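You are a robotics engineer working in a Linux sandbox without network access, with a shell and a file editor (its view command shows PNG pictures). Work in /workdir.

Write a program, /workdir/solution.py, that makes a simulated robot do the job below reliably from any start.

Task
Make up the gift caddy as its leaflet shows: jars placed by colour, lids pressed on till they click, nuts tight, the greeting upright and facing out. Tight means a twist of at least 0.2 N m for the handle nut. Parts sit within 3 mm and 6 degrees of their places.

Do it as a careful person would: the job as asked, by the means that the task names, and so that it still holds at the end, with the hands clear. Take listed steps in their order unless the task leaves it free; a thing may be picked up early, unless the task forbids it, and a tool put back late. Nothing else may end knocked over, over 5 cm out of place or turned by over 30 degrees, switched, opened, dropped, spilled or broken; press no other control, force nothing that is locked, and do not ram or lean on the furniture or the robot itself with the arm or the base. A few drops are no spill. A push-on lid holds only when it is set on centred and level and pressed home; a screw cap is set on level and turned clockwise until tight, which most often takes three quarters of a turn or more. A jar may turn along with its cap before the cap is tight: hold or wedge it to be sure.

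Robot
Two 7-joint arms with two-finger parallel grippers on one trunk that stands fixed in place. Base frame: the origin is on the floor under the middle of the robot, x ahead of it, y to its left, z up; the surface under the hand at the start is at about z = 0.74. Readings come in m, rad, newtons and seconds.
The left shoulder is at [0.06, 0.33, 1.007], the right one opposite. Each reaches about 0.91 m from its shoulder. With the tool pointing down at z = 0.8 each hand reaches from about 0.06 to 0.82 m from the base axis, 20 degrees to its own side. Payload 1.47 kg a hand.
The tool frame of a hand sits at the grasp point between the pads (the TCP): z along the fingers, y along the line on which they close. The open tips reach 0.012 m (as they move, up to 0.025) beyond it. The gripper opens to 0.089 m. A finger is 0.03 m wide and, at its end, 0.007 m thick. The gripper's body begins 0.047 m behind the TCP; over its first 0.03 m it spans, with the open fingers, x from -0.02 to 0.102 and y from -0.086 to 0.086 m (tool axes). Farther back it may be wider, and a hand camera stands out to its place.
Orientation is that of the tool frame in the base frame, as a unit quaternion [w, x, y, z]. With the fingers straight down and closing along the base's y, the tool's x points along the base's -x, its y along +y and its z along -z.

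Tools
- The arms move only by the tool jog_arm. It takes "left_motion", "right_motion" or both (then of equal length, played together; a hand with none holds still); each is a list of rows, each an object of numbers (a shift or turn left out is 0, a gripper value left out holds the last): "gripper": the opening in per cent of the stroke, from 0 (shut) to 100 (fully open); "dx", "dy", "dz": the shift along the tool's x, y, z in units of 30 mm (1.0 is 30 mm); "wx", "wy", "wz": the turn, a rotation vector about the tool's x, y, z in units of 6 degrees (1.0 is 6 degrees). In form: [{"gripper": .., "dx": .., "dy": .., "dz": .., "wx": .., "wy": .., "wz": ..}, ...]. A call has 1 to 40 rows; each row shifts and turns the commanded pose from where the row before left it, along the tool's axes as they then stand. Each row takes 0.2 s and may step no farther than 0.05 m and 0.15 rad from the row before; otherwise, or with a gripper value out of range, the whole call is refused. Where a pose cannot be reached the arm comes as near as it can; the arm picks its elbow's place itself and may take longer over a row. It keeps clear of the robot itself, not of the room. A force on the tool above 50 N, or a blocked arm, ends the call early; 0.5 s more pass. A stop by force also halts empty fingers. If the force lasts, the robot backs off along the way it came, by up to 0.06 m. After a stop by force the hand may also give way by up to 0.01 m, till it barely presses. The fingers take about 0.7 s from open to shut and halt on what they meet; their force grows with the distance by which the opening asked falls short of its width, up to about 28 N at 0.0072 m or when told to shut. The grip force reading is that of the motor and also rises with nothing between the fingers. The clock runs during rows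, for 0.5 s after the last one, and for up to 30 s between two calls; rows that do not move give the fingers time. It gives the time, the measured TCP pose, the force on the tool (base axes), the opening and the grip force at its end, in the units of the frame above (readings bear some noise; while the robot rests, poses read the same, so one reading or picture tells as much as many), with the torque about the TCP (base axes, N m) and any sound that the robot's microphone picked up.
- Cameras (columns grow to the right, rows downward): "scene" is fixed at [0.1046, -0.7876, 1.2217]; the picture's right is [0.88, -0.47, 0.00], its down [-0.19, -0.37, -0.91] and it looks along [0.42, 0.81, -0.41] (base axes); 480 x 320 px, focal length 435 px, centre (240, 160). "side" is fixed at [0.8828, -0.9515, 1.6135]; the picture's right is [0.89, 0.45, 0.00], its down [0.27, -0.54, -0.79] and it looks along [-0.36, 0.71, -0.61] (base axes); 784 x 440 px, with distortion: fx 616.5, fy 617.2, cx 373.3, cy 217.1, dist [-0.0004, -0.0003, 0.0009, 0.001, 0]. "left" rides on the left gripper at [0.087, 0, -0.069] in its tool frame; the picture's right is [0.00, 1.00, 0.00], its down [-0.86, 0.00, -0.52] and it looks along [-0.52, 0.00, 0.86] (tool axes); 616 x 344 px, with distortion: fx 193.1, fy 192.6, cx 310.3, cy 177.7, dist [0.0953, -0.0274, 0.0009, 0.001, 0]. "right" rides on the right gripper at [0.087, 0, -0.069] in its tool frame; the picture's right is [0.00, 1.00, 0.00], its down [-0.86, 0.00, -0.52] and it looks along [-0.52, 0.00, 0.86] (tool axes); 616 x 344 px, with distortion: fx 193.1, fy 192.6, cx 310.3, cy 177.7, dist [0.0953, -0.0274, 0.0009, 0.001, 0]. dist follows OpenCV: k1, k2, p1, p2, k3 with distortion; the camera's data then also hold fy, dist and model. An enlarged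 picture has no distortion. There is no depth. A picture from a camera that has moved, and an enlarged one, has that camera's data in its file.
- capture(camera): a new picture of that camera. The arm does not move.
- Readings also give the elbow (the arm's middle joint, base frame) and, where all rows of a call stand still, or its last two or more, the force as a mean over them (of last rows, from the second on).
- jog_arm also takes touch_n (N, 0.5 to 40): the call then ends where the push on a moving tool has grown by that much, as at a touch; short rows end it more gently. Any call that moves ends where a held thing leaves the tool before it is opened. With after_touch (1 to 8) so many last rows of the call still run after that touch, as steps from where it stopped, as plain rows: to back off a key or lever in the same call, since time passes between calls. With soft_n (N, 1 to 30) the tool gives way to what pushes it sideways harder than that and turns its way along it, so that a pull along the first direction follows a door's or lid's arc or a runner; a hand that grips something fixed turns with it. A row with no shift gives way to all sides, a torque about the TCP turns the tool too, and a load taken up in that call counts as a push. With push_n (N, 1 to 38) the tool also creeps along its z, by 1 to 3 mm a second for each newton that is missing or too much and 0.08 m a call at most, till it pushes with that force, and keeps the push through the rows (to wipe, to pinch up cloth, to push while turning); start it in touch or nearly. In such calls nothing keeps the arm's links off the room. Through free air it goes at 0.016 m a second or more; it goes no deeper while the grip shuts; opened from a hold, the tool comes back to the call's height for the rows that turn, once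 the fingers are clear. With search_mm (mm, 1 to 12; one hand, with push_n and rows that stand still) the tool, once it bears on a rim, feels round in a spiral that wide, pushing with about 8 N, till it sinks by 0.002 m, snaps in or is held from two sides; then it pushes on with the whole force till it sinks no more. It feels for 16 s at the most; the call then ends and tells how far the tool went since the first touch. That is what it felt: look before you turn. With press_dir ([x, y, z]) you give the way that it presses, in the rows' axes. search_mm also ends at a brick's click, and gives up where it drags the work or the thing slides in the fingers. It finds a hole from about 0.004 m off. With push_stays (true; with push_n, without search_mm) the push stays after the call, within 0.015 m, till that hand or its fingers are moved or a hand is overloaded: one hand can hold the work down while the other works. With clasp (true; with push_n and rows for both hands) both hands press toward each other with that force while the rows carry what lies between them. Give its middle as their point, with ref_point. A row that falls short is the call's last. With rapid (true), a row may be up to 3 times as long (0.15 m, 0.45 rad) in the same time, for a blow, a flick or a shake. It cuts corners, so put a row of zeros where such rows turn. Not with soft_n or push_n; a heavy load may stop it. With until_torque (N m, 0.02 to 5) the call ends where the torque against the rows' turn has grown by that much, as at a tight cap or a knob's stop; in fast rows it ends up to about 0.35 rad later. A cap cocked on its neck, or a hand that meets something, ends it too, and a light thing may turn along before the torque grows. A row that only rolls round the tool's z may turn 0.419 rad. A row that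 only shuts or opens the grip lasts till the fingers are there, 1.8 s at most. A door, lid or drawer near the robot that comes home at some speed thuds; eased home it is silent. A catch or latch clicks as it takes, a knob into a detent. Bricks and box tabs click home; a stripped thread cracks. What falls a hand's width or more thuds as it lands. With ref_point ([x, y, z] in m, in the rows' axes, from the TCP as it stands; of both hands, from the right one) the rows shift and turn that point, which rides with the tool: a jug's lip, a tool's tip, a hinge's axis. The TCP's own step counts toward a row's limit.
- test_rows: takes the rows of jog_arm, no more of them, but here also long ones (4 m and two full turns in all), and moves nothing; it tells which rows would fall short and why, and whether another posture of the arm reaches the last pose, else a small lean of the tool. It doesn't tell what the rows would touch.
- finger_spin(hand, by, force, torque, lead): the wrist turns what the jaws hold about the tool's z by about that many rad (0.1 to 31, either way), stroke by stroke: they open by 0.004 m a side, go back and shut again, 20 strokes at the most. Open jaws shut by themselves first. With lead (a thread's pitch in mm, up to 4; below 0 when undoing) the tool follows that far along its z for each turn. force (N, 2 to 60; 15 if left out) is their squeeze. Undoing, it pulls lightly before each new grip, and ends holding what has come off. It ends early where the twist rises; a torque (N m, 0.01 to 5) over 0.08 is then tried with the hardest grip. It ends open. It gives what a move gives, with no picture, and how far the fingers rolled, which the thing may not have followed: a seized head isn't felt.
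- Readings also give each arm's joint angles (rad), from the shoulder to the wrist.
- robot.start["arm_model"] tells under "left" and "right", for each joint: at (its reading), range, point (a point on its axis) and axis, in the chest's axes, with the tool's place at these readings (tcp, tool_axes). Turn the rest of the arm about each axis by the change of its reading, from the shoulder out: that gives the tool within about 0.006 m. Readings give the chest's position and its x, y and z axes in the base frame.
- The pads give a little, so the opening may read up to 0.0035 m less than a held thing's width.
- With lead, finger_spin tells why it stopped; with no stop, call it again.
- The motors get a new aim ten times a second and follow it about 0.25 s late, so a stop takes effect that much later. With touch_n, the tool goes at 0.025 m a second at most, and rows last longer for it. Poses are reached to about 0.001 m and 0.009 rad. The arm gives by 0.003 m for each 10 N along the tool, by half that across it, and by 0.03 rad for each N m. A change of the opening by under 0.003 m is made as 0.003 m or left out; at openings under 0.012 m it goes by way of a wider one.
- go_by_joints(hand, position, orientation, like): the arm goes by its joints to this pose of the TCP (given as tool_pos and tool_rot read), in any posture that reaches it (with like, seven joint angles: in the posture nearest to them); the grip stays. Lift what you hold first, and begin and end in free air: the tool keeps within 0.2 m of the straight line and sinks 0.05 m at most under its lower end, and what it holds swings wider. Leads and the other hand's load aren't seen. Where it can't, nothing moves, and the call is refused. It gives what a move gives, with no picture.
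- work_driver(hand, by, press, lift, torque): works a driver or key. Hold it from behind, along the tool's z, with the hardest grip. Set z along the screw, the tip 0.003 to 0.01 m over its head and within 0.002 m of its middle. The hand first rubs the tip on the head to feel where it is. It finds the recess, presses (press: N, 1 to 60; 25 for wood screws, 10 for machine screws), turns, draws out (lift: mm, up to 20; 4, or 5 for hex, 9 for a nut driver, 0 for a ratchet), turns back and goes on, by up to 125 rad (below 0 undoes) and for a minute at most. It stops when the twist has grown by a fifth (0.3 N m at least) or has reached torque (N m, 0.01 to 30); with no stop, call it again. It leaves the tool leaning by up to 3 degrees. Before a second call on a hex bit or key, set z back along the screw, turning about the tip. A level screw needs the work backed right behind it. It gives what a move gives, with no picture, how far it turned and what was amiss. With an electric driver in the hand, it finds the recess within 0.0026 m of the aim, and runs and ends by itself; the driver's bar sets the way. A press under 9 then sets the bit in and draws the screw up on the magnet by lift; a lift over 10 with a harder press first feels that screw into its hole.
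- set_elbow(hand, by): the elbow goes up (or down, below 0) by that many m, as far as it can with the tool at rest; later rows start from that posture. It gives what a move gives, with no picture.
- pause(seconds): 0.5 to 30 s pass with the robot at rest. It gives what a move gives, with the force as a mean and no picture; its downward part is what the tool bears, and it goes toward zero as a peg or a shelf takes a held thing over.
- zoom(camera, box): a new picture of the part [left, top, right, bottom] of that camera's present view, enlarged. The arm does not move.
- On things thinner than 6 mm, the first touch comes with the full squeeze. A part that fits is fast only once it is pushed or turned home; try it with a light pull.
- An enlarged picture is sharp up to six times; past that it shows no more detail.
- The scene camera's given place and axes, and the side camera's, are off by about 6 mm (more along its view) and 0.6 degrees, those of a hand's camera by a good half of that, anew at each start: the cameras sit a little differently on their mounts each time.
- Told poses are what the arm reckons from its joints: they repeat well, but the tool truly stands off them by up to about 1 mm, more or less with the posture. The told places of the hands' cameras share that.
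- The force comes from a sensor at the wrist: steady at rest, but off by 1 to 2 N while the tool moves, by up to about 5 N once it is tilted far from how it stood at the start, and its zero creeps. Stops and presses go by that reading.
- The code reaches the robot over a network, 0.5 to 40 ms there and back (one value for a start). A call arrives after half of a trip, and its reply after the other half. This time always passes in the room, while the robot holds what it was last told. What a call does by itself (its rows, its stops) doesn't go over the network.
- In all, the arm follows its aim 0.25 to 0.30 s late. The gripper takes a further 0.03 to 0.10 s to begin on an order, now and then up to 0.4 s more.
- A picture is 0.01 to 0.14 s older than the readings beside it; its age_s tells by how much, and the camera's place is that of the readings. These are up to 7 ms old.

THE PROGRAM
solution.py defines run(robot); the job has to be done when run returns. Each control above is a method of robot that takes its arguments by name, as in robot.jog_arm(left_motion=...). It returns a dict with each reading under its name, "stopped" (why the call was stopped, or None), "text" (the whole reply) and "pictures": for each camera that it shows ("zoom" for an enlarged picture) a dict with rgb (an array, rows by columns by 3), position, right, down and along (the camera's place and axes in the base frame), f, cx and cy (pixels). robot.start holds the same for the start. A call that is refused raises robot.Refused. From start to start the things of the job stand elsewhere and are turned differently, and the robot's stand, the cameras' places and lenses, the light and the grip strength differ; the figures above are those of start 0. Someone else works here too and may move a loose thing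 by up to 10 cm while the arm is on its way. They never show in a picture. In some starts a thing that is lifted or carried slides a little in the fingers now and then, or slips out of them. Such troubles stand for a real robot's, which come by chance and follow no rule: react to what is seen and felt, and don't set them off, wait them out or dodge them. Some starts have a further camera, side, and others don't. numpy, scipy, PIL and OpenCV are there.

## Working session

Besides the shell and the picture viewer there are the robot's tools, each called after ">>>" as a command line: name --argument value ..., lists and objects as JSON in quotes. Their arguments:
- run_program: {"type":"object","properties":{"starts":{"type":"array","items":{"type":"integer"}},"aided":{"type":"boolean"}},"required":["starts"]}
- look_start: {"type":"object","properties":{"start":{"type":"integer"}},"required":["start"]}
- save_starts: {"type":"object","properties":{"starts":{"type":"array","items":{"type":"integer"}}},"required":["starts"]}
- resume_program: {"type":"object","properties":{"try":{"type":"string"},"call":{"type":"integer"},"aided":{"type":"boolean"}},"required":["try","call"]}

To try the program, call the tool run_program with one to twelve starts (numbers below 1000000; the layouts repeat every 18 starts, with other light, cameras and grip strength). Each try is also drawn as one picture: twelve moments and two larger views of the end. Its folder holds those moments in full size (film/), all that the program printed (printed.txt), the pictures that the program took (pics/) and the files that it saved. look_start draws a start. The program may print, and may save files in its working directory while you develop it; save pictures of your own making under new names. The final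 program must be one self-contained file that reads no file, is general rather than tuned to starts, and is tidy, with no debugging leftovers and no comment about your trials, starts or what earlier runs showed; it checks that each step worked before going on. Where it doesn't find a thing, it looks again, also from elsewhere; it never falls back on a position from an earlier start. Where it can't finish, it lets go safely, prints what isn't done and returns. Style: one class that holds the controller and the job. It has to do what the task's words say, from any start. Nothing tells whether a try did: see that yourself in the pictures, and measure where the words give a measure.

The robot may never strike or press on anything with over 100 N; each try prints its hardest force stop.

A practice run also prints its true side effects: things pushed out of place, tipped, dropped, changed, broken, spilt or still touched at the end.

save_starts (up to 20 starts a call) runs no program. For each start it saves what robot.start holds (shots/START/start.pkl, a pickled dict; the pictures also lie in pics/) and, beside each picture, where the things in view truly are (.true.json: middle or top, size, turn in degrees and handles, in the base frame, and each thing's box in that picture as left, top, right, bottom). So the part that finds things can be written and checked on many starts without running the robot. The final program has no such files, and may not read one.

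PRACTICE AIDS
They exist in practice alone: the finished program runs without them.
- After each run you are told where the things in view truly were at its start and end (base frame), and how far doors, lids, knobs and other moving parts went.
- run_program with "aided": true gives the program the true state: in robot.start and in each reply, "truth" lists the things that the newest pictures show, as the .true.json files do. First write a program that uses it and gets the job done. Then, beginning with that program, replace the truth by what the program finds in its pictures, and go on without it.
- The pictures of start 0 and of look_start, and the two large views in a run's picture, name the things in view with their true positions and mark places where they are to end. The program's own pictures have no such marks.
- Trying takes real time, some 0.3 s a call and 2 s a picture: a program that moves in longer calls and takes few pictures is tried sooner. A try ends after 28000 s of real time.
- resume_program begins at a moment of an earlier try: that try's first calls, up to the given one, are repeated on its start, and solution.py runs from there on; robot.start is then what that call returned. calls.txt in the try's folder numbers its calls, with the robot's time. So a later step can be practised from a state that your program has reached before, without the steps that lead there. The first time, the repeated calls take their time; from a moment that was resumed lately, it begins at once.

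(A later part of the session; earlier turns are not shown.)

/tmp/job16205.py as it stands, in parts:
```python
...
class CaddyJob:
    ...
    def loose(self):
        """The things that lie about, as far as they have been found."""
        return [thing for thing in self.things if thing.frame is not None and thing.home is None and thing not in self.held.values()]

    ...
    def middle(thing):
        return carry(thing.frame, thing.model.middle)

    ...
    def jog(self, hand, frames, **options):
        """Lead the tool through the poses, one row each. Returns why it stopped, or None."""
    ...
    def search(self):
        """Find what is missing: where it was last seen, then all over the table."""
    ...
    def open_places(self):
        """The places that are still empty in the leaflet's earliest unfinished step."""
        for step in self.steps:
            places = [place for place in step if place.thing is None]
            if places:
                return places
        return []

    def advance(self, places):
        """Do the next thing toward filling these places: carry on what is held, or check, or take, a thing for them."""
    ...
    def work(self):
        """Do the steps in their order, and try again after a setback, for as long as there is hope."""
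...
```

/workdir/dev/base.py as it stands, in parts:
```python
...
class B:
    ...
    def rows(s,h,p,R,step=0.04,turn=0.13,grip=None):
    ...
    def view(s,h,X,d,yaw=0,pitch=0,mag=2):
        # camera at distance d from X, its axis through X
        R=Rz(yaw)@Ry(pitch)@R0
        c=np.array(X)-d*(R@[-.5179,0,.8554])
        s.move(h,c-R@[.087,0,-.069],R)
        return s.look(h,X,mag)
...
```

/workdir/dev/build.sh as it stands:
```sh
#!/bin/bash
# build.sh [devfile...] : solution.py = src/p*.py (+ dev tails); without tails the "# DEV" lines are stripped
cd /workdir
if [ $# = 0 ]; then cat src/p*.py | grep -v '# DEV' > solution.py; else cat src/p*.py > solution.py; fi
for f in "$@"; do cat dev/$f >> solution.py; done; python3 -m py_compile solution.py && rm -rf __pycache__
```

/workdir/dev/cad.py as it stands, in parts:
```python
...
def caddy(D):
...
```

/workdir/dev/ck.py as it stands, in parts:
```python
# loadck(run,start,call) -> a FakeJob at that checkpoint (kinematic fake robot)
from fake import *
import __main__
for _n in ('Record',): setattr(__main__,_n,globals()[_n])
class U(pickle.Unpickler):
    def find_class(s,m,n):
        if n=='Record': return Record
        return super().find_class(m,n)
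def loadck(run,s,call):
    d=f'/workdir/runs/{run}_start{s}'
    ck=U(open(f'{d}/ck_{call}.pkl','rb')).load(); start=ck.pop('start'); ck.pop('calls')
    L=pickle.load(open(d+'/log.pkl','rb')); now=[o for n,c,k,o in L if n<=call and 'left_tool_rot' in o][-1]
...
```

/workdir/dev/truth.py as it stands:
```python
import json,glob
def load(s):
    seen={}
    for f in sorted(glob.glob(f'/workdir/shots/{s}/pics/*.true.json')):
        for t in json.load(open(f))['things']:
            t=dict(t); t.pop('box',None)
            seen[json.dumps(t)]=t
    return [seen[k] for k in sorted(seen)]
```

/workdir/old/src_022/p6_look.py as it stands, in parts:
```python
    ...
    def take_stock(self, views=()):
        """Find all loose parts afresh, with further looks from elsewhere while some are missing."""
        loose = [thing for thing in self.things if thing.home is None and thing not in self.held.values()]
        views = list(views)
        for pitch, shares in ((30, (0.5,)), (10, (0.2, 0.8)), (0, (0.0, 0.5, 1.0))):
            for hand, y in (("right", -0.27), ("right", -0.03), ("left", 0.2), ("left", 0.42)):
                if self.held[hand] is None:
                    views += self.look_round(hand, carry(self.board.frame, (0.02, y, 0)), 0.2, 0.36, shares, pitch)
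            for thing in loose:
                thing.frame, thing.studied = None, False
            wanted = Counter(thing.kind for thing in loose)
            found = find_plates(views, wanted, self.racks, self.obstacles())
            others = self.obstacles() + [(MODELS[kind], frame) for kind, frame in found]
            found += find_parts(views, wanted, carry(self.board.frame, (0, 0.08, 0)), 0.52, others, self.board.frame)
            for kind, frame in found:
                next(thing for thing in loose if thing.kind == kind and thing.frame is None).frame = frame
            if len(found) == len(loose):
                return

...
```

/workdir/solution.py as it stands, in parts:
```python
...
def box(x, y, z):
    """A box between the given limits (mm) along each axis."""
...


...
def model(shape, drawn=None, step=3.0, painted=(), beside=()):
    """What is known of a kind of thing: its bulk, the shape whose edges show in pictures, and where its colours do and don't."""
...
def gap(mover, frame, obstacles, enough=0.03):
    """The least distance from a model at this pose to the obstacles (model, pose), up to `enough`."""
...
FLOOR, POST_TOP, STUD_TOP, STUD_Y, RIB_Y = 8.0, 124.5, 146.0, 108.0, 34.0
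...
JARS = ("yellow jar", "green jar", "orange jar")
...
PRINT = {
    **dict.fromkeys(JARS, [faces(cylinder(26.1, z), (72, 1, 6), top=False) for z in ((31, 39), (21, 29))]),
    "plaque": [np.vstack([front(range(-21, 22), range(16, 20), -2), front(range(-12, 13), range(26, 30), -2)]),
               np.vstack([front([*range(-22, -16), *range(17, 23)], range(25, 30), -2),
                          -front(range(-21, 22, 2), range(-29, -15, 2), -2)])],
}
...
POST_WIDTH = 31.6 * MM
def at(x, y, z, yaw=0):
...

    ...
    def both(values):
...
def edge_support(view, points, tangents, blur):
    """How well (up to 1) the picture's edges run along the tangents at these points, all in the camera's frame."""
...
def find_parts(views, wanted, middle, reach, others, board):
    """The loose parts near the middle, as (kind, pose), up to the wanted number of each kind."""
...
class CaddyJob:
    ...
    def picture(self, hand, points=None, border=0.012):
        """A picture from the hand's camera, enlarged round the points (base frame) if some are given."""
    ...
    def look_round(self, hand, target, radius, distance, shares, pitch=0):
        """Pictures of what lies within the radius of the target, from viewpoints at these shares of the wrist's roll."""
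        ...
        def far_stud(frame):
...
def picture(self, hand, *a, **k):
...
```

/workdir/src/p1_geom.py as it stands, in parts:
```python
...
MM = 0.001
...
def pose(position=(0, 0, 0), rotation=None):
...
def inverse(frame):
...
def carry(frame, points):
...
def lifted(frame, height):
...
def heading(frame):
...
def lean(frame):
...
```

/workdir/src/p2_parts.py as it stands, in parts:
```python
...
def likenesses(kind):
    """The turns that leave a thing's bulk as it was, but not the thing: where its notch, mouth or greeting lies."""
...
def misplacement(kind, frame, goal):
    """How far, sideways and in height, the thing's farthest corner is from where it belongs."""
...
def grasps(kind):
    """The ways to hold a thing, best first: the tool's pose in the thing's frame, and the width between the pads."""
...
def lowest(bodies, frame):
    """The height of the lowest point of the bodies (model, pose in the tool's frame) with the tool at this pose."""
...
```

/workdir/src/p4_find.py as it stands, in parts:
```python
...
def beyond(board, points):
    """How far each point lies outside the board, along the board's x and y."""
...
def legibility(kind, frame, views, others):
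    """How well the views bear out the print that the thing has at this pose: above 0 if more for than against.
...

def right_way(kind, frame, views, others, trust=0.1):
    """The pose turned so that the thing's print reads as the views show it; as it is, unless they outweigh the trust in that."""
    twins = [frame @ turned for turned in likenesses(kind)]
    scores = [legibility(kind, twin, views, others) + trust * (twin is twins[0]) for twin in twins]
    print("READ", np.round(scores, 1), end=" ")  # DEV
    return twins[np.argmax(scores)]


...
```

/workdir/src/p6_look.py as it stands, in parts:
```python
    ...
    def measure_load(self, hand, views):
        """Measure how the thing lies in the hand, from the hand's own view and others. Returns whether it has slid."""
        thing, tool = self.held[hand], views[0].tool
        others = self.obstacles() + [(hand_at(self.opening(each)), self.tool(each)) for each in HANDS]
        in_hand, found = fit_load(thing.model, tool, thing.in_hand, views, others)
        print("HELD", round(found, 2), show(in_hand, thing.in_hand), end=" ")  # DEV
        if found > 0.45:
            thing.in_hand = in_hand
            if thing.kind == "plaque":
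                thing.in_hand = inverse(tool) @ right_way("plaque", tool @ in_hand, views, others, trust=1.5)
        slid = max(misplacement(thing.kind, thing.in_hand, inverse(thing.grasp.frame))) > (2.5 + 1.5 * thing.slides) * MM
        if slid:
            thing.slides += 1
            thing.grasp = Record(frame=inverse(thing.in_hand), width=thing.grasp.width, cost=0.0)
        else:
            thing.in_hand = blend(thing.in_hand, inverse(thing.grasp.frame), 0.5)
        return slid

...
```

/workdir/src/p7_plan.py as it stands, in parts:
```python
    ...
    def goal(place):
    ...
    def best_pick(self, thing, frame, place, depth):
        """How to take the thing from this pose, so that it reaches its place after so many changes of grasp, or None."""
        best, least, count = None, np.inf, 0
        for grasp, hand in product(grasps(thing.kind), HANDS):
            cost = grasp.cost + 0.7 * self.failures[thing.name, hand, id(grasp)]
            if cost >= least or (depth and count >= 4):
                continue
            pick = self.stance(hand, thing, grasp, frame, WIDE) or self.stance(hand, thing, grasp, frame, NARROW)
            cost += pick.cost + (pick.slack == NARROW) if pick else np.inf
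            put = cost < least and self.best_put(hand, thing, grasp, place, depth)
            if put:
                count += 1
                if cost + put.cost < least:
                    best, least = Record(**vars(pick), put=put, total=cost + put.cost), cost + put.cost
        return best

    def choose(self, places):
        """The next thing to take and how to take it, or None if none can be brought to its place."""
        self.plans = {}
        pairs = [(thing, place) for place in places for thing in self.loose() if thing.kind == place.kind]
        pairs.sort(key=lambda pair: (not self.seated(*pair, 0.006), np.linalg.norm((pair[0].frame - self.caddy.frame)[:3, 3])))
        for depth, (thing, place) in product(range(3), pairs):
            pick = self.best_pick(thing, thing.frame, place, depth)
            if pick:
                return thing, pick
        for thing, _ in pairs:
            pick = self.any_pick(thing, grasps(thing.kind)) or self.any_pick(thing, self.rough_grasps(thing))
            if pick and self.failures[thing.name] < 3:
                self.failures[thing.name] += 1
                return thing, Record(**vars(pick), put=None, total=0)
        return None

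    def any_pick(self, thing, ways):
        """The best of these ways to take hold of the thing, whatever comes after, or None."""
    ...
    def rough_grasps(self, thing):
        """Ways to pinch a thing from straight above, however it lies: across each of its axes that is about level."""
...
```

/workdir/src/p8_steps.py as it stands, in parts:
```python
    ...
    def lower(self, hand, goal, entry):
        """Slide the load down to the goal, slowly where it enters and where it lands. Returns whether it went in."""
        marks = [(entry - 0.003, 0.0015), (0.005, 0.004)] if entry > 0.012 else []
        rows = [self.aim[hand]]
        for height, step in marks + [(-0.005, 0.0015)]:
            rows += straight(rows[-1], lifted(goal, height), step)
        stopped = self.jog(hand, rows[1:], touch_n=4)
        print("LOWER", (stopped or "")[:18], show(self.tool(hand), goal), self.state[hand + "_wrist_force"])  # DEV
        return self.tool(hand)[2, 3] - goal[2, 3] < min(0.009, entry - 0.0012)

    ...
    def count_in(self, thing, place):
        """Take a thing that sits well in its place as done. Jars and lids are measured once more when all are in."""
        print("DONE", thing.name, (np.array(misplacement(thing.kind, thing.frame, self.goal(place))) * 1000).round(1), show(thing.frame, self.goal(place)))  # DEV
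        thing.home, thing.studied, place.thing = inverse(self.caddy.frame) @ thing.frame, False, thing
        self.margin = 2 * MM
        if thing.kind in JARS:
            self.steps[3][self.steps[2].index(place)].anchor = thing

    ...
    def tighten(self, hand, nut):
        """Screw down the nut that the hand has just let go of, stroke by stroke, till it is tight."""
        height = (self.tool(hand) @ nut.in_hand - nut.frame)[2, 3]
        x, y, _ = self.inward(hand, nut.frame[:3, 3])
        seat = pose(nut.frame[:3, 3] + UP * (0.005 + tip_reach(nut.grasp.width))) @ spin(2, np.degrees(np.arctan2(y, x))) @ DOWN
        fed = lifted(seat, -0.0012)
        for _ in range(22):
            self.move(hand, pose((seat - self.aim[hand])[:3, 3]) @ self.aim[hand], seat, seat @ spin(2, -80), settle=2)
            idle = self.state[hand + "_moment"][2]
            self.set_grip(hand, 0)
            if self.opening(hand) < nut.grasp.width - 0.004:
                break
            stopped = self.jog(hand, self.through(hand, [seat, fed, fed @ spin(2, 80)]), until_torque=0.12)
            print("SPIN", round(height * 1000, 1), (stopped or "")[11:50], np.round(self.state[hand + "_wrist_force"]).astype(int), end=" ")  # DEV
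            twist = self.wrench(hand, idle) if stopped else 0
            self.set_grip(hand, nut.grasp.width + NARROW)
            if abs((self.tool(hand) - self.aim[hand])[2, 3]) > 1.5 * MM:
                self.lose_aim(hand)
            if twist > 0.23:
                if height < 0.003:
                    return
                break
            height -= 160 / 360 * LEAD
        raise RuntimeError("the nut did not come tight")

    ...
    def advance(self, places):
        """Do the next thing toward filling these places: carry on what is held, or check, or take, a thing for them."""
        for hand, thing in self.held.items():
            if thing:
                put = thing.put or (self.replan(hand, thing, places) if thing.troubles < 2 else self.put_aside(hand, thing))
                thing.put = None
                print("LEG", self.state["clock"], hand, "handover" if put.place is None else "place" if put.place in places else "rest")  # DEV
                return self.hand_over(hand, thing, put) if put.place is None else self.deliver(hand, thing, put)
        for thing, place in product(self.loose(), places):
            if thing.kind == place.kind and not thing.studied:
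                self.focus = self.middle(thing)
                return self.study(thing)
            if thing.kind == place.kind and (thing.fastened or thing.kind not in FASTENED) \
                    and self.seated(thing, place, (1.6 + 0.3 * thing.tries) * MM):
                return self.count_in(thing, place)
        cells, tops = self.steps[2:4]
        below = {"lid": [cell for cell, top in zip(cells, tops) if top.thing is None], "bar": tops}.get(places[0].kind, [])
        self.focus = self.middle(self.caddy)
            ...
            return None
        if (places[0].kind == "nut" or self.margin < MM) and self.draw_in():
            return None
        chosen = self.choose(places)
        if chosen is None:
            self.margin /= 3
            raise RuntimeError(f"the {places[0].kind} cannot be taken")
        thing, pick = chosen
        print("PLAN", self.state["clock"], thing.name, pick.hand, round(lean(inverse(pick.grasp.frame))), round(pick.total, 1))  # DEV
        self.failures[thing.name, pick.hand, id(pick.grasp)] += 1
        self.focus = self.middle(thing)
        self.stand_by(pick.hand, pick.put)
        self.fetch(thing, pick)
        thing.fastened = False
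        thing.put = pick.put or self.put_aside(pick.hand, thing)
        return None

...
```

```bash
cd /workdir; f=$(grep -l "11.4 18.7" runs/03[79]_*/printed.txt); echo $f; grep -A22 -m1 "STUDY plaque" $f | cut -c1-260
```

```text
runs/037_start115/printed.txt
READ [17.3  8.1 -5.4 -6. ] STUDY plaque 18 [-0.2 0.8 -1.1 -0.0 -0.0 -0.1]
CK 951 PLAN 1924.2 plaque 18 right 180 2.1
[284] CONFIRM plaque 18 0.98 [-0.3 0.1 -0.0 -0.0 0.0 0.1]
[285] CONFIRM plaque 18 0.92 [0.1 0.2 -0.0 0.0 0.0 0.1]
GRIP right plaque 18 4.0 [-0.1 0.6 -0.4 0.3 0.1 0.1]
CK 965 LEG 1958.3 right place
Setback: the plaque slipped out
 @work>advance>deliver>insert>travel>move>jog>call
[286] [287] MOVED [0.89 0.55 0.64 0.62 0.54 0.55 0.55 0.53]
BOARD 0.89 0.89 [-0.1 -1.3 -0.0 0.0 0.0 0.1]
[288] [289] [290] [291] [292] [293] TRACK 0.87 [0.2 -1.3 -0.2 0.0 0.0 0.2]   LOC plaque 0.98 0.62 0.0 1262 [464.8 -56.7 774. ] 180 True
READ [ 0.7  0.6 -0.8 -0.7] FOUND plaque 18 (array([465., -57., 774.]), 180)
CK 993 [294] [295] [296] [297] [298]   LOC plaque 0.9 0.52 0.9 863 [464.7 -55.7 773.2] 179 False
READ [11.4 18.7 -6.1 -6.6] STUDY plaque 18 [0.3 1.0 -44.8 180.0 -0.1 1.6]
CK 1007 PLAN 2048.5 plaque 18 left 180 2.1
[299] CONFIRM plaque 18 0.87 [0.2 -0.8 -0.0 -0.0 -0.0 -0.2]
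[300] CONFIRM plaque 18 0.94 [0.5 -0.3 -0.0 -0.0 -0.0 0.1]
GRIP left plaque 18 4.0 [-0.2 0.1 0.2 0.0 -0.1 -0.1]
CK 1022 LEG 2086.3 left place
[301] [302] TRACK 0.8 [-0.2 -1.3 0.5 0.0 -0.0 0.1] [303] [304] ALIGN 0.73 0.2 -0.1 -0.1] HELD 0.9 [-0.2 -0.1 1.0 -0.1 -0.1 -0.2] READ [11.7  7.1 -3.7 -3.8] [305] [306] TRACK 0.81 [-0.2 0.7 -0.2 -0.0 -0.0 -0.2] [307] [308] ALIGN 0.79 -0.1 0.0 -0.1] HELD 0.93 [0
CK 1036 [309] [310] [311] [312] [313]   LOC plaque 0.89 0.54 0.4 652 [499.6  20.1 781.2] 0 False
READ [18.1 10.2 -7.1 -6.6] STUDY plaque 18 [-0.2 0.5 -0.9 -0.0 -0.0 -0.0]
CK 1056 DONE plaque 18 [0.7 0.9] [0.1 0.7 -0.9 -0.0 -0.0 -0.0]
```

```bash
cd /workdir; python3 - <<'E'
def sub(p,*pairs):
    s=open(p).read()
    for old,new in pairs:
        assert s.count(old)==1,(p,old); s=s.replace(old,new)
    open(p,'w').write(s)
sub('src/p4_find.py',('''def right_way(kind, frame, views, others, trust=0.1):
    """The pose turned so that the thing's print reads as the views show it; as it is, unless they outweigh the trust in that."""
    twins = [frame @ turned for turned in likenesses(kind)]
    scores = [legibility(kind, twin, views, others) + trust * (twin is twins[0]) for twin in twins]
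    print("READ", np.round(scores, 1), end=" ")  # DEV
    return twins[np.argmax(scores)]
''','''def right_way(kind, frame, views, others, least=-np.inf):
    """The pose turned so that the thing's print reads as the views show it, if it is at least so legible then."""
    twins = [frame @ turned for turned in likenesses(kind)]
    scores = [legibility(kind, twin, views, others) for twin in twins]
    print("READ", np.round(scores, 1), end=" ")  # DEV
    return twins[np.argmax(scores)] if max(scores) > max(scores[0] + 0.1, least) else frame
'''))
sub('src/p6_look.py',('views, others, trust=1.5)','views, others, least=5)'),('''        if found > 0.45:
            thing.in_hand = in_hand''','''        if found > 0.33:
            thing.in_hand = in_hand'''))
sub('src/p7_plan.py',('''        for depth, (thing, place) in product(range(3), pairs):
            pick = self.best_pick(thing, thing.frame, place, depth)
            if pick:
                return thing, pick
        for thing, _ in pairs:
            pick = self.any_pick(thing, grasps(thing.kind)) or self.any_pick(thing, self.rough_grasps(thing))
            if pick and self.failures[thing.name] < 3:
                self.failures[thing.name] += 1
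                return thing, Record(**vars(pick), put=None, total=0)
        return None
''','''        picks = chain(((thing, self.shifting_pick(thing)) for thing in self.teetering(places)),
                      ((thing, self.best_pick(thing, thing.frame, place, depth)) for depth, (thing, place) in product(range(3), pairs)),
                      ((thing, self.shifting_pick(thing)) for thing, _ in pairs))
        return next(((thing, pick) for thing, pick in picks if pick), None)

    def teetering(self, places):
        """The bar, if it hangs tilted over the board's edge while lids are to be pressed on.

        Were it to slide off, no finger would fit between it and the board.
        """
        return [thing for thing in self.loose() if thing.kind == "bar" and places[0].kind == "lid"
                and 8 < lean(thing.frame) % 90 < 82 and abs(beyond(self.board.frame, self.middle(thing)).max()) < 0.02]

    def shifting_pick(self, thing):
        """How to take a thing only to put it down in a better place, or None. This is tried three times at most."""
        pick = self.any_pick(thing, grasps(thing.kind)) or self.any_pick(thing, self.rough_grasps(thing))
        self.failures[thing.name] += bool(pick)
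        return Record(**vars(pick), put=None, total=0) if pick and self.failures[thing.name] <= 3 else None
'''))
sub('src/p8_steps.py',('''        for thing, place in product(self.loose(), places):
            if thing.kind == place.kind and not thing.studied:''','''        for thing, place in product(self.loose(), places):
            if not thing.studied and (thing.kind == place.kind or thing in self.teetering(places)):'''))
E
grep -n "chain\b" src/p7_plan.py | head -5; grep -n "thing in self.held.values()\|not in without\|thing in doubted" src/*.py | head
```

```text
14:        chain, obstacles = self.chains[hand], self.obstacles(thing)
21:            wrist, reach = carry(tool, (0, 0, -0.247)), stretch(chain, tool)
22:            roll = np.arccos(np.clip(unit((wrist - chain.points[0])[:2]) @ unit(tool[:2, 0]), -1, 1))
64:        reach = np.linalg.norm(points[:, None] - [chain.points[0] for chain in self.chains.values()], axis=2)
183:        picks = chain(((thing, self.shifting_pick(thing)) for thing in self.teetering(places)),
src/p5_control.py:89:                if thing.frame is not None and thing not in without and thing not in self.held.values()]
src/p6_look.py:154:        for thing in doubted:
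src/p6_look.py:159:            frames = guesses(thing.kind, views, spot, 0.16, others, self.board.frame) + [thing.last_seen] * (thing in doubted)
```

```bash
cd /workdir; python3 - <<'E'
p='src/p7_plan.py'; s=open(p).read()
old=s[s.index("        picks = chain(((thing, self.shifting_pick"):s.index("    def teetering")]
new='''        for thing in self.teetering(places):
            if pick := self.shifting_pick(thing):
                return thing, pick
        for depth, (thing, place) in product(range(3), pairs):
            if pick := self.best_pick(thing, thing.frame, place, depth):
                return thing, pick
        for thing, _ in pairs:
            if pick := self.shifting_pick(thing):
                return thing, pick
        return None

'''
open(p,'w').write(s.replace(old,new))
E
dev/build.sh tail.py; cd dev; cat > t5.py <<'E'
from ck import *
import builtins,time,glob,re
P=builtins.print
for run,s in (('039',143),('039',130),('037',125),('034',22),('034',4)):
    txt=open(f'/workdir/runs/{run}_start{s}/printed.txt').read()
    n=int(re.search(r'CK (\d+) PLAN [\d.]+ lid',txt).group(1))
    j=loadck(run,s,n); j.margin=.002; places=j.open_places()
    bar=next(t for t in j.things if t.kind=='bar')
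    P(run,s,n,[t.name for t in j.teetering(places)],round(lean(bar.frame)),(carry(inverse(j.board.frame),j.middle(bar))*1000).round())
    bar.frame=lifted(bar.frame,max(.7405-lowest([(bar.model,pose())],bar.frame),0)); bar.studied=True
    t0=time.time(); th,pick=j.choose(places); P(' ',th.name,pick.hand,round(lean(inverse(pick.grasp.frame))),pick.put,time.time()-t0)
    try:
        for _ in range(2): j.advance(places)
        P(' ',j.out,(carry(inverse(j.board.frame),j.middle(bar))*1000).round(),round(heading(bar.frame)),round(lean(bar.frame)))
        j.out=''; j.work(); P(' ',j.out)
    except Exception as e: P('  ERR',repr(e),j.out)
E
timeout 550 python3 t5.py 2>&1 | cut -c1-400
```

```text
039 143 535 ['bar 15'] 25 [-175. -110.    2.]
  bar 15 left 180 None 0.24151396751403809
   l25>rest [-120.  570.   -6.] 0 0
  ERR AttributeError("'FakeJob' object has no attribute 'first'")  l l l l l l S4 l S4 l <left gap [-1.4] (['caddy'], array([538., 104., 887.]), 0) @draw_in>move>jog>call>
039 130 304 ['bar 15'] 31 [-183.  -47.   -4.]
  bar 15 left 180 None 0.0832526683807373
   l31>rest [-30. 570.  -6.] 0 0
   l l l l l l S4 l S4 r r S4+1 r <right gap [ 2. -0.] ('rack', array([ 415., -149.,  820.]), 0) @deliver>insert>travel>move>jog> S4+1
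037 125 446 ['bar 15'] 27 [-175. -110.    3.]
  bar 15 left 180 None 0.12090849876403809
   l27>rest [-120.  570.   -6.] 0 0
  ERR AttributeError("'FakeJob' object has no attribute 'first'")  l l l l l l S4 l S4 l <left gap [-1.4] (['caddy'], array([539., 109., 887.]), 0) @draw_in>move>jog>call>
034 22 466 ['bar 15'] 31 [-182.  -56.   -2.]
  bar 15 left 180 None 0.20151424407958984
   l31>rest [-30. 570.  -6.] 0 0
   l l l l l l S4 l S4 r r S4+1 r <right gap [ 2.  -0.4] ('rack', array([ 416., -150.,  820.]), 0) @deliver>insert>travel>move>jog> S4+1
034 4 419 ['bar 15'] 31 [-183.  -56.   -2.]
  bar 15 left 180 None 0.12739181518554688
   l31>rest [-30. 570.  -6.] 0 0
   l l l l l l S4 l S4 r r S4+1 r <right gap [ 2.  -0.9] ('rack', array([ 416., -150.,  820.]), 0) @deliver>insert>travel>move>jog> S4+1
```

```bash
cd /workdir; grep -l Traceback runs/03[4-9]_*/printed.txt; dev/build.sh; wc solution.py; python3 -m pyflakes solution.py 2>&1 | head; python3 - <<'E'
import ast,re,collections
src=open('/workdir/solution.py').read(); tree=ast.parse(src)
names=collections.Counter(n.id for n in ast.walk(tree) if isinstance(n,ast.Name) and isinstance(n.ctx,ast.Load))
attrs=collections.Counter(n.attr for n in ast.walk(tree) if isinstance(n,ast.Attribute) and isinstance(n.ctx,ast.Load))
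for n in ast.walk(tree):
    if isinstance(n,ast.FunctionDef) and not names[n.name] and not attrs[n.name]: print('unused def',n.name)
    if isinstance(n,(ast.Import,ast.ImportFrom)):
        for a in n.names:
            if not names[a.asname or a.name]: print('unused import',a.name)
    if isinstance(n,ast.FunctionDef):
        loads={x.id for x in ast.walk(n) if isinstance(x,ast.Name) and isinstance(x.ctx,ast.Load)}
        for x in ast.walk(n):
            if isinstance(x,ast.Name) and isinstance(x.ctx,ast.Store) and x.id not in loads and x.id!='_': print('unused local',n.name,x.id)
        for a in n.args.args:
            if a.arg not in loads and a.arg!='self': print('unused arg',n.name,a.arg)
    if isinstance(n,ast.Attribute) and isinstance(n.ctx,ast.Store) and not attrs[n.attr]: print('unused attr',n.attr)
    if isinstance(n,ast.Call) and getattr(n.func,'id','')=='Record':
        for k in n.keywords:
            if k.arg and not attrs[k.arg]: print('unused field',k.arg,n.lineno)
for n in tree.body:
    if isinstance(n,ast.Assign):
        for x in ast.walk(n):
            if isinstance(x,ast.Name) and isinstance(x.ctx,ast.Store) and not names[x.id]: print('unused global',x.id)
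print(max(map(len,src.splitlines())), sum(len(l)>130 for l in src.splitlines()))
E
grep -n "print(" solution.py; head -c 1500 runs/039_start143/calls.txt; grep -c snap runs/039_start143/calls.txt
```

```text
runs/038_start112/printed.txt
  2528  17013 138378 solution.py
python3.13: No module named pyflakes
unused def __init__
unused local lower stopped
unused field total 2080
unused field total 2049
unused global _
144 18
2502:        print("Not in place:", ", ".join(f"{count} x {kind}" for kind, count in undone.items()) if undone else "nothing")
2520:                print("Setback:", trouble)
1 4.0 s jog_arm
2 4.9 s go_by_joints
3 8.1 s jog_arm
4 11.2 s jog_arm
5 14.4 s jog_arm
6 15.5 s go_by_joints
7 17.6 s jog_arm
8 20.7 s jog_arm
9 21.6 s go_by_joints
10 24.8 s jog_arm
11 27.9 s jog_arm
12 29.1 s go_by_joints
13 29.1 s zoom
14 31.9 s jog_arm
15 33.0 s go_by_joints
16 35.8 s jog_arm
17 36.6 s jog_arm
18 38.3 s go_by_joints
19 40.8 s jog_arm
20 43.4 s jog_arm
21 43.4 s zoom
22 47.3 s jog_arm
23 50.1 s jog_arm
24 51.3 s go_by_joints
25 53.9 s jog_arm
26 55.0 s go_by_joints
27 55.0 s zoom
28 59.3 s jog_arm
29 63.4 s jog_arm
30 64.5 s go_by_joints
31 64.5 s zoom
32 68.8 s jog_arm
33 73.0 s jog_arm
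34 74.1 s go_by_joints
35 74.1 s zoom
36 77.6 s jog_arm
37 77.6 s zoom
38 80.8 s jog_arm
39 84.3 s jog_arm
40 85.6 s go_by_joints
41 85.6 s zoom
42 90.3 s jog_arm
43 91.3 s go_by_joints
44 94.6 s jog_arm
45 94.6 s zoom
46 97.3 s jog_arm
47 98.5 s go_by_joints
48 101.1 s jog_arm
49 103.0 s jog_arm
50 104.1 s go_by_joints
51 104.1 s zoom
52 107.9 s jog_arm
53 108.9 s go_by_joints
54 108.9 s zoom
55 112.4 s jog_arm
56 112.4 s zoom
57 115.3 s jog_arm
58 116.5 s go_by_joints
59 119.6 s jog_arm
60 120.8 s go_by_joints
61 120.8 s zoom
62 126.0 s jog_arm
63 126.0 s zoom
64 128.5 s jog_arm
65 128.6 s zoom
66 131.5 s jog_arm
67 134.7 s jog_arm
68 137.5 s jog_arm
69 139.8 s jog_arm
70 139.8 s zoom
71 142.1 s jog_arm
72 142.1 s zoom
73 154.1 s jog_arm
74 156.5 s jog_arm
75 158.1 s jog_arm
76 160.7 s jog_arm
77 163.2 s jog_arm
78 166.2 s jog_arm
79 166.2 s zoom
80 171.5 s jog_arm
81 170
```

```bash
cd /workdir; python3 - <<'E'
def sub(p,*pairs):
    s=open(p).read()
    for old,new in pairs:
        assert s.count(old)==1,(p,old); s=s.replace(old,new)
    open(p,'w').write(s)
sub('src/p7_plan.py',('put=put, total=cost + put.cost)','put=put)'),('put=None, total=0)','put=None)'))
sub('src/p8_steps.py',(', round(pick.total, 1))  # DEV',')  # DEV'),
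('''        stopped = self.jog(hand, rows[1:], touch_n=4)
        print("LOWER", (stopped or "")[:18], show''','''        self.jog(hand, rows[1:], touch_n=4)
        print("LOWER", (self.state["stopped"] or "")[:18], show'''),
('''                if height < 0.003:
                    return
''','''                if height < 0.003:
                    print(f"The nut is tight at {twist:.2f} N m")
                    return
'''),
('''        thing.home, thing.studied, place.thing = inverse''','''        print(f"In place: {thing.kind}, within {max(misplacement(thing.kind, thing.frame, self.goal(place))) / MM:.1f} mm")
        thing.home, thing.studied, place.thing = inverse'''))
E
dev/build.sh; grep -n '.\{129,\}' src/p*.py | grep -v '# DEV'
```

```text
src/p2_parts.py:22:    """What is known of a kind of thing: its bulk, the shape whose edges show in pictures, and where its colours do and don't."""
src/p2_parts.py:71:    return [box((x + s * 2.6, x + s * 10.6), (y + t * spacing - 6, y + t * spacing + 6), (0, 8)) for s in (-1, 1) for t in (-1, 1)]
src/p2_parts.py:274:                for offset in both((0, 40, 70, 95)) for height, tilts in ((2.5, (0, 10, 20)), (6, (0,))) for tilt in both(tilts)], \
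src/p2_parts.py:282:        ways = [(offset, 19, tilt, 0, abs(tilt) / 15 + abs(offset) / 30) for offset in offsets for tilt in both((0, 13, 25, 36))]
src/p2_parts.py:293:        return [Record(frame=at(0, y, POST_TOP - 14, yaw) @ DOWN @ pose((0, 0, -tip_reach(POST_WIDTH))), width=POST_WIDTH, cost=0)
src/p4_find.py:106:    places = np.mgrid[-reach:reach:step, -reach:reach:step, :1].reshape(3, -1).T + np.r_[middle[:2], BOARD_TOP + model.middle[2]]
src/p4_find.py:150:        before, after = (sample(view.tone, project(view, carry(inverse(view.camera), points[seen] + step))) for step in (-along, along))
src/p4_find.py:316:    in_line = (along > 0.5 * MM) & (aside < 0.7 * MM + 0.2 * along) & (np.abs((tangents[near] * tangents[:, None]).sum(2)) > 0.93)
src/p4_find.py:355:        frames, points, tangents, near, fit = (values[np.argsort(-fit.sum(1))[:400]] for values in (frames, points, tangents, near, fit))
src/p4_find.py:410:        points, tangents = carry(frame, points[np.abs(tangents[:, 1]) < 0.8]), tangents[np.abs(tangents[:, 1]) < 0.8] @ frame[:3, :3].T
src/p4_find.py:414:            scores += (seen * edge_support(view, carry(inverse(view.camera), points), tangents @ view.camera[:3, :3], MM)).sum(1)
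src/p4_find.py:449:        if found > 0.6 and coloured > 0.5 and any(np.all(np.array(misplacement(kind, frame, seat)) < (0.004, 0.009)) for seat in seats):
src/p4_find.py:456:    return right_way(kind, frame, views, others) if offers and kind in PRINT and (kind not in JARS or 45 < lean(frame) < 135) else frame
src/p5_control.py:93:        return [thing for thing in self.things if thing.frame is not None and thing.home is None and thing not in self.held.values()]
src/p5_control.py:273:                up, down = (self.ladder(hand, end, (top - end)[2, 3]) for end, top in ((self.aim[hand], way[0]), (goal, way[-1])))
src/p5_control.py:278:                        and all(gap(body, frame @ place, others) >= room for frame in (*up, *way[::2], *down) for body, place in bodies):
src/p6_look.py:71:        chosen = sorted({round(share * (len(frames) - 1)) for share in shares if frames}, reverse=bool(self.joints(hand)[6] > 0))
src/p6_look.py:109:        """Find the board, the caddy, the leaflet and the parts, and calibrate both cameras. Each attempt looks from elsewhere."""
src/p6_look.py:110:        wide = {hand: [self.overview(hand, y + 0.04 * attempt, 0.47 + 0.02 * attempt)] for hand, y in (("right", -0.1), ("left", 0.3))}
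src/p6_look.py:120:        self.caddy.frame, _ = fit_pose(self.caddy.model, offers[0][0], views, [], (10, 10, 0.01), (0.01, 0.01, 4), (8, 6, 4, 4, 3, 2, 1))
src/p6_look.py:139:            for kind, frame in found + find_parts(views, wanted, carry(self.board.frame, (0, 0.08, 0)), 0.52, others, self.board.frame):
src/p6_look.py:149:        views = self.look_round(hand, spot, 0.15, 0.27, np.linspace(0, 1, 5)) + self.look_round(hand, spot, 0.15, 0.3, (0.5,), 28)
src/p6_look.py:152:        doubted = [thing for thing in self.loose() if np.linalg.norm(self.middle(thing) - spot) < 0.14 and not self.confirm(thing, views)]
src/p6_look.py:283:        views = [self.picture(hand, both[carry(inverse(tool), both)[:, 0] > min(carry(thing.in_hand, thing.model.hull)[:, 0].max(), 0) - 0.03])]
src/p7_plan.py:44:        if empty is None or loaded is None or not all(self.can_roll(hand, frame) for frame in (*empty[::3], empty[-1], loaded[-1])):
src/p7_plan.py:68:            if level[i] and room[i] > thing.model.half[0] + 0.02 and all(np.linalg.norm(spots[i] - spot) > 0.08 for spot in chosen):
src/p7_plan.py:126:                ends += [(hand, lifted(tool, max(SAFE_Z - lowest([(fingers[1], pose())], tool), 0))) for hand, tool in ends[1::2]]
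src/p7_plan.py:243:            if far_stud(goal) < FULL_STRETCH - 0.01 and beyond(self.board.frame, carry(goal, self.caddy.model.corners)).max() < 0.01:
src/p8_steps.py:134:        in_place = final and self.seated(thing, place, 0.002) and (thing.kind == "nut" or thing.kind == "lid" and thing.tries % 3 < 2)
```

```bash
cd /workdir; cp solution.py /tmp/before.py; python3 - <<'E'
def brk(p,line,at,indent,slash=False):
    L=open(p).read().split('\n'); hits=[i for i,l in enumerate(L) if line in l and len(l)>128]
    assert len(hits)==1,(p,line,hits); i=hits[0]; l=L[i]; k=l.rindex(at)
    L[i:i+1]=[l[:k].rstrip()+(' \\' if slash else ''),' '*indent+l[k:]]
    open(p,'w').write('\n'.join(L))
def sub(p,old,new):
    s=open(p).read(); assert s.count(old)==1,(p,old); open(p,'w').write(s.replace(old,new))
P2,P4,P5,P6,P7,P8=('src/'+n+'.py' for n in ('p2_parts','p4_find','p5_control','p6_look','p7_plan','p8_steps'))
sub(P2,'''"""What is known of a kind of thing: its bulk, the shape whose edges show in pictures, and where its colours do and don't."""''','''"""What is known of a kind of thing: its bulk, the shape whose edges show, and where its colours do and don't."""''')
brk(P2,'return [box((x + s * 2.6','for s in',12)
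brk(P2,'for offset in both((0, 40, 70, 95))','for tilt in both(tilts)',16)
brk(P2,'ways = [(offset, 19','for offset in offsets',16)
brk(P2,'return [Record(frame=at(0, y, POST_TOP - 14','width=POST_WIDTH',23)
brk(P4,'places = np.mgrid[-reach:reach:step','+ np.r_',8,True)
brk(P4,'before, after = (sample','for step in',25)
brk(P4,'in_line = (along','& (np.abs',8,True)
brk(P4,'frames, points, tangents, near, fit = (values','for values in',47)
sub(P4,'''        points, tangents = carry(frame, points[np.abs(tangents[:, 1]) < 0.8]), tangents[np.abs(tangents[:, 1]) < 0.8] @ frame[:3, :3].T
''','''        across = np.abs(tangents[:, 1]) < 0.8
        points, tangents = carry(frame, points[across]), tangents[across] @ frame[:3, :3].T
''')
sub(P4,'''            scores += (seen * edge_support(view, carry(inverse(view.camera), points), tangents @ view.camera[:3, :3], MM)).sum(1)
''','''            backing = edge_support(view, carry(inverse(view.camera), points), tangents @ view.camera[:3, :3], MM)
            scores += (seen * backing).sum(1)
''')
brk(P4,'if found > 0.6 and coloured > 0.5','and any(',16,True)
sub(P4,'''    return right_way(kind, frame, views, others) if offers and kind in PRINT and (kind not in JARS or 45 < lean(frame) < 135) else frame
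''','''    printed = offers and kind in PRINT and (kind not in JARS or 45 < lean(frame) < 135)
    return right_way(kind, frame, views, others) if printed else frame
''')
brk(P5,'return [thing for thing in self.things if thing.frame is not None and thing.home','if thing.frame',16)
brk(P5,'up, down = (self.ladder','for end, top',28)
brk(P5,'and all(gap(body, frame @ place, others) >= room','for frame in',32)
brk(P6,'chosen = sorted({round','reverse=',24)
sub(P6,'"""Find the board, the caddy, the leaflet and the parts, and calibrate both cameras. Each attempt looks from elsewhere."""','"""Find the board, caddy, leaflet and parts, and calibrate both cameras. Each attempt looks from elsewhere."""')
brk(P6,'wide = {hand: [self.overview','for hand, y',16)
brk(P6,'self.caddy.frame, _ = fit_pose','(10, 10, 0.01)',39)
sub(P6,'''            for kind, frame in found + find_parts(views, wanted, carry(self.board.frame, (0, 0.08, 0)), 0.52, others, self.board.frame):
''','''            found += find_parts(views, wanted, carry(self.board.frame, (0, 0.08, 0)), 0.52, others, self.board.frame)
            for kind, frame in found:
''')
sub(P6,'''0.27, np.linspace(0, 1, 5)) + self.look_round(''','''0.27, np.linspace(0, 1, 5))
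        views += self.look_round(''')
brk(P6,'doubted = [thing for','if np.linalg',19)
sub(P6,'''        views = [self.picture(hand, both[carry(inverse(tool), both)[:, 0] > min(carry(thing.in_hand, thing.model.hull)[:, 0].max(), 0) - 0.03])]
''','''        near_side = min(carry(thing.in_hand, thing.model.hull)[:, 0].max(), 0) - 0.03
        views = [self.picture(hand, both[carry(inverse(tool), both)[:, 0] > near_side])]
''')
brk(P7,'if empty is None or loaded is None','or not all',16,True)
brk(P7,'if level[i] and room[i]','and all(',20,True)
brk(P7,'ends += [(hand, lifted(tool','for hand, tool',25)
brk(P7,'if far_stud(goal) <','and beyond',20,True)
brk(P8,'in_place = final and','and (thing.kind == "nut"',12,True)
E
dev/build.sh; python3 - <<'E'
import ast,difflib
a,b=(ast.unparse(ast.parse(open(f).read())).splitlines() for f in ('/tmp/before.py','/workdir/solution.py'))
print('\n'.join(l[:200] for l in difflib.unified_diff(a,b,n=0,lineterm='') if not l.startswith('@@')))
print(max(map(len,open('/workdir/solution.py').read().splitlines())))
E
grep -n "#" solution.py | grep -v -- "-----" | cut -c1-170; grep -n -i "start\|trial\|run \|DEV" solution.py | cut -c1-140
```

```text
--- 
+++ 
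-    """What is known of a kind of thing: its bulk, the shape whose edges show in pictures, and where its colours do and don't."""
+    """What is known of a kind of thing: its bulk, the shape whose edges show, and where its colours do and don't."""
-        points, tangents = (carry(frame, points[np.abs(tangents[:, 1]) < 0.8]), tangents[np.abs(tangents[:, 1]) < 0.8] @ frame[:3, :3].T)
+        across = np.abs(tangents[:, 1]) < 0.8
+        points, tangents = (carry(frame, points[across]), tangents[across] @ frame[:3, :3].T)
-            scores += (seen * edge_support(view, carry(inverse(view.camera), points), tangents @ view.camera[:3, :3], MM)).sum(1)
+            backing = edge_support(view, carry(inverse(view.camera), points), tangents @ view.camera[:3, :3], MM)
+            scores += (seen * backing).sum(1)
-    return right_way(kind, frame, views, others) if offers and kind in PRINT and (kind not in JARS or 45 < lean(frame) < 135) else frame
+    printed = offers and kind in PRINT and (kind not in JARS or 45 < lean(frame) < 135)
+    return right_way(kind, frame, views, others) if printed else frame
-        """Find the board, the caddy, the leaflet and the parts, and calibrate both cameras. Each attempt looks from elsewhere."""
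+        """Find the board, caddy, leaflet and parts, and calibrate both cameras. Each attempt looks from elsewhere."""
-            for kind, frame in found + find_parts(views, wanted, carry(self.board.frame, (0, 0.08, 0)), 0.52, others, self.board.frame):
+            found += find_parts(views, wanted, carry(self.board.frame, (0, 0.08, 0)), 0.52, others, self.board.frame)
+            for kind, frame in found:
-        views = self.look_round(hand, spot, 0.15, 0.27, np.linspace(0, 1, 5)) + self.look_round(hand, spot, 0.15, 0.3, (0.5,), 28)
+        views = self.look_round(hand, spot, 0.15, 0.27, np.linspace(0, 1, 5))
+        views += self.look_round(hand, spot, 0.15, 0.3, (0.5,), 28)
-        views = [self.picture(hand, both[carry(inverse(tool), both)[:, 0] > min(carry(thing.in_hand, thing.model.hull)[:, 0].max(), 0) - 0.03])]
+        near_side = min(carry(thing.in_hand, thing.model.hull)[:, 0].max(), 0) - 0.03
+        views = [self.picture(hand, both[carry(inverse(tool), both)[:, 0] > near_side])]
128
249:# The caddy's frame: origin under the middle of the tray, x from the plaque's side to the back, z up.
308:# The racks on the board that hold the dividers and, the last, the plaque: half the spacing of their blocks, x and y (mm).
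360:# Where a thing bears print, and where it bears less or none: a label's large letters stand toward the jar's mouth,
361:# and the greeting has a short line over a long one.
369:# In the board's frame as it first lies: the table, and the partition, shelf, cabinet and walls round it.
375:# The ranges of hue (degrees) and saturation that make up each colour, after the white balance.
390:# The hand camera as it is told to sit in the tool's frame, and a tool that points straight down.
401:NARROW, WIDE = 0.007, 0.012  # The fingers' slack in and outside the caddy.
402:APPROACH = 0.06  # How far from a held thing the other hand lines up with it.
403:SEARCH = ((0, 0), (0, 0), (0, 1), (0, -1), (1, 0), (-1, 0), (0, 2), (0, -2))  # The shifts (mm) to try if it won't go in.
406:LEAD = 1.0 * MM  # The pitch of the studs' thread.
414:# The leaflet's steps: each part's kind, its place in the caddy's frame, and how far (mm) it slides down into it.
1244:    bulks = [model, Record(**{**vars(model), "shape": []})] if kind == "lid" else [model]  # A lid is hollow.
677:    of the camera and of the model. The figures start at zero and are expected within `spread` of it; each
765:    """How well (up to 1) the picture's edges run along the tangents at these points, all in the camera's frame."""
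1141:    """Poses at which many of the model's edges run along the wires, best first."""
1287:        self.state = robot.start
1514:            run = np.r_[0, np.cumsum(np.linalg.norm(np.diff(swept[:, ::20, :2], axis=0), axis=2).mean(1))]
1611:        lens = self.robot.start["pictures"][hand]
```

```bash
cd /workdir; head -20 dev/plan.py dev/off.py | cut -c1-160; cd dev; (timeout 280 python3 fake.py 0 4 9 2>&1 | cut -c1-330) & (timeout 280 python3 fake.py 13 16 17 2>&1 | cut -c1-330); wait
```

```text
==> dev/plan.py <==
from off import *
M=pickle.load(open('/workdir/dev/mounts.pkl','rb')); W=pickle.load(open('/workdir/dev/world.pkl','rb')); L=pickle.load(open('/workdir/dev/leaf.pkl','rb'))
def show(a,b): return ''
def job(s):
    j=CaddyJob(Record(start=pickle.load(open(f'/workdir/shots/{s}/start.pkl','rb'))))
    j.board.frame=b=M[s]['board']; j.caddy.frame=M[s]['leftcaddy']; j.leaflet.frame=L[s]
    j.racks=[Record(name=f'rack {x}',model=model(rack_shape(sp)),frame=b@at(x,y,0)) for sp,x,y in RACKS]; j.room=b
    for k,f in W[s]+[(k,b@at(x,y,0)) for k,(_,x,y) in zip(('short divider','short divider','long divider','plaque'),RACKS)]:
        next(t for t in j.things if t.kind==k and t.frame is None).frame=f
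    return j
def play(j,limit=400):
    t0=time.time(); out=''; last=None
    while j.open_places():
        places=j.open_places()
        if places[0].kind[-3:]!=last: out+=' | '+places[0].kind[-3:]; last=places[0].kind[-3:]
        t1=time.time(); c=j.choose(places)
        if c is None:
            out+=f' FAIL{[p.name for p in places]}({time.time()-t1:.0f}s)'
            for p in places:
                t=next(t for t in j.things if t.kind==p.kind and t.home is None); t.frame=j.goal(p); t.home=inverse(j.caddy.frame)@t.frame; p.thing=t

==> dev/off.py <==
import glob,pickle,sys,json,time
sys.path.insert(0,'/workdir/dev')
import truth as _t
for _f in sorted(glob.glob('/workdir/src/p[1-4]*.py')): exec(compile(open(_f).read(),_f,'exec'))
import os; _t2='/tmp/job%d.py'%os.getpid(); open(_t2,'w').write(''.join(open(_f).read() for _f in sorted(glob.glob('/workdir/src/p[5-9]*.py'))))
exec(compile(open(_t2).read(),_t2,'exec'))
def show(a,b): return str(np.r_[(a[:3, 3] - b[:3, 3]) * 1e3, np.degrees(turn_vector(a @ inverse(b)))].round(1).tolist()).replace(',', '')
def rundir(s): return [d for d in sorted(glob.glob(f'/workdir/runs/*_start{s}')) if d.split('/')[-1][:3] in('009','010','011')][-1]
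def views(s,tags=None,hand=None,mounts=None):
    out=[]; D=pickle.load(open(rundir(s)+'/views.pkl','rb')); G={d['hand']:white_balance(d['rgb']) for d in D if d['tag']=='wide'}
    for d in D:
        if (tags and d['tag'] not in tags) or (hand and d['hand']!=hand): continue
        v=make_view(d,d['hand'],d['tool'],mounts[d['hand']] if mounts else MOUNT,d['opening'],G[d['hand']]); v.tag=d['tag']; v.hand=d['hand']; out.append(v)
    return out
truth=_t.load
def draw(v,items,k=1,img=None):
    im=cv2.resize((v.rgb if img is None else img)[...,::-1].copy(),None,fx=k,fy=k,interpolation=cv2.INTER_CUBIC)
    for it in items:
        m,fr=it[:2]; col=it[2] if len(it)>2 else (255,255,0)
        p,_=visible_edges(m,fr,v,[])
0  | der r r r13 | jar l l l l l l15>H r54 | lid l l l l l l | bar r | nut r r10>rest S4 l | que S4+1 r S4+1 clock 809 cpu 52
4  | der r r r13 | jar l l l l l l10 | lid l29>rest l l l l l l | bar S4 l | nut r r | que S4+1 r S4+1 clock 765 cpu 20
9  | der r r r13 | jar l l l l l15>H r55 l15>H r54 | lid l l l l l l20 | bar r | nut r r35 | que S4+1 r S4+1 clock 803 cpu 71
13  | der r r r13 | jar l l l l l l10>rest S4 l45>rest S4 l10 | lid l l l l l l14 | bar r | nut r r>rest S4 l | que S4+1 r S4+1 clock 872 cpu 100
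16  | der r r r13 | jar l l l l l l18>H r54 | lid l l l l l l | bar r | nut r r | que S4+1 r S4+1 clock 743 cpu 48
17  | der r r25 r25>rest r13 | jar l l l l10 l l10 | lid r28 FAIL there is nowhere to put the bar @advance>put_aside clock 344 cpu 9
```

```bash
cd /workdir; ls; wc -l src/*; cat dev/build.sh; grep -n "def " src/*.py | wc -l; grep -n "teetering\|shifting_pick\|def put_aside\|def free_spots\|def any_pick" src/*.py
```

```text
dev
old
pics
runs
shots
solution.py
src
start0
   203 src/p1_geom.py
   392 src/p2_parts.py
   209 src/p3_fit.py
   465 src/p4_find.py
   341 src/p5_control.py
   298 src/p6_look.py
   278 src/p7_plan.py
   391 src/p8_steps.py
     4 src/p9_run.py
  2581 total
#!/bin/bash
# build.sh [devfile...] : solution.py = src/p*.py (+ dev tails); without tails the "# DEV" lines are stripped
cd /workdir
if [ $# = 0 ]; then cat src/p*.py | grep -v '# DEV' > solution.py; else cat src/p*.py > solution.py; fi
for f in "$@"; do cat dev/$f >> solution.py; done; python3 -m py_compile solution.py && rm -rf __pycache__
216
src/p7_plan.py:58:    def free_spots(self, thing):
src/p7_plan.py:186:        for thing in self.teetering(places):
src/p7_plan.py:187:            if pick := self.shifting_pick(thing):
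src/p7_plan.py:193:            if pick := self.shifting_pick(thing):
src/p7_plan.py:197:    def teetering(self, places):
src/p7_plan.py:205:    def shifting_pick(self, thing):
src/p7_plan.py:211:    def any_pick(self, thing, ways):
src/p7_plan.py:261:    def put_aside(self, hand, thing):
src/p8_steps.py:298:            if not thing.studied and (thing.kind == place.kind or thing in self.teetering(places)):
```

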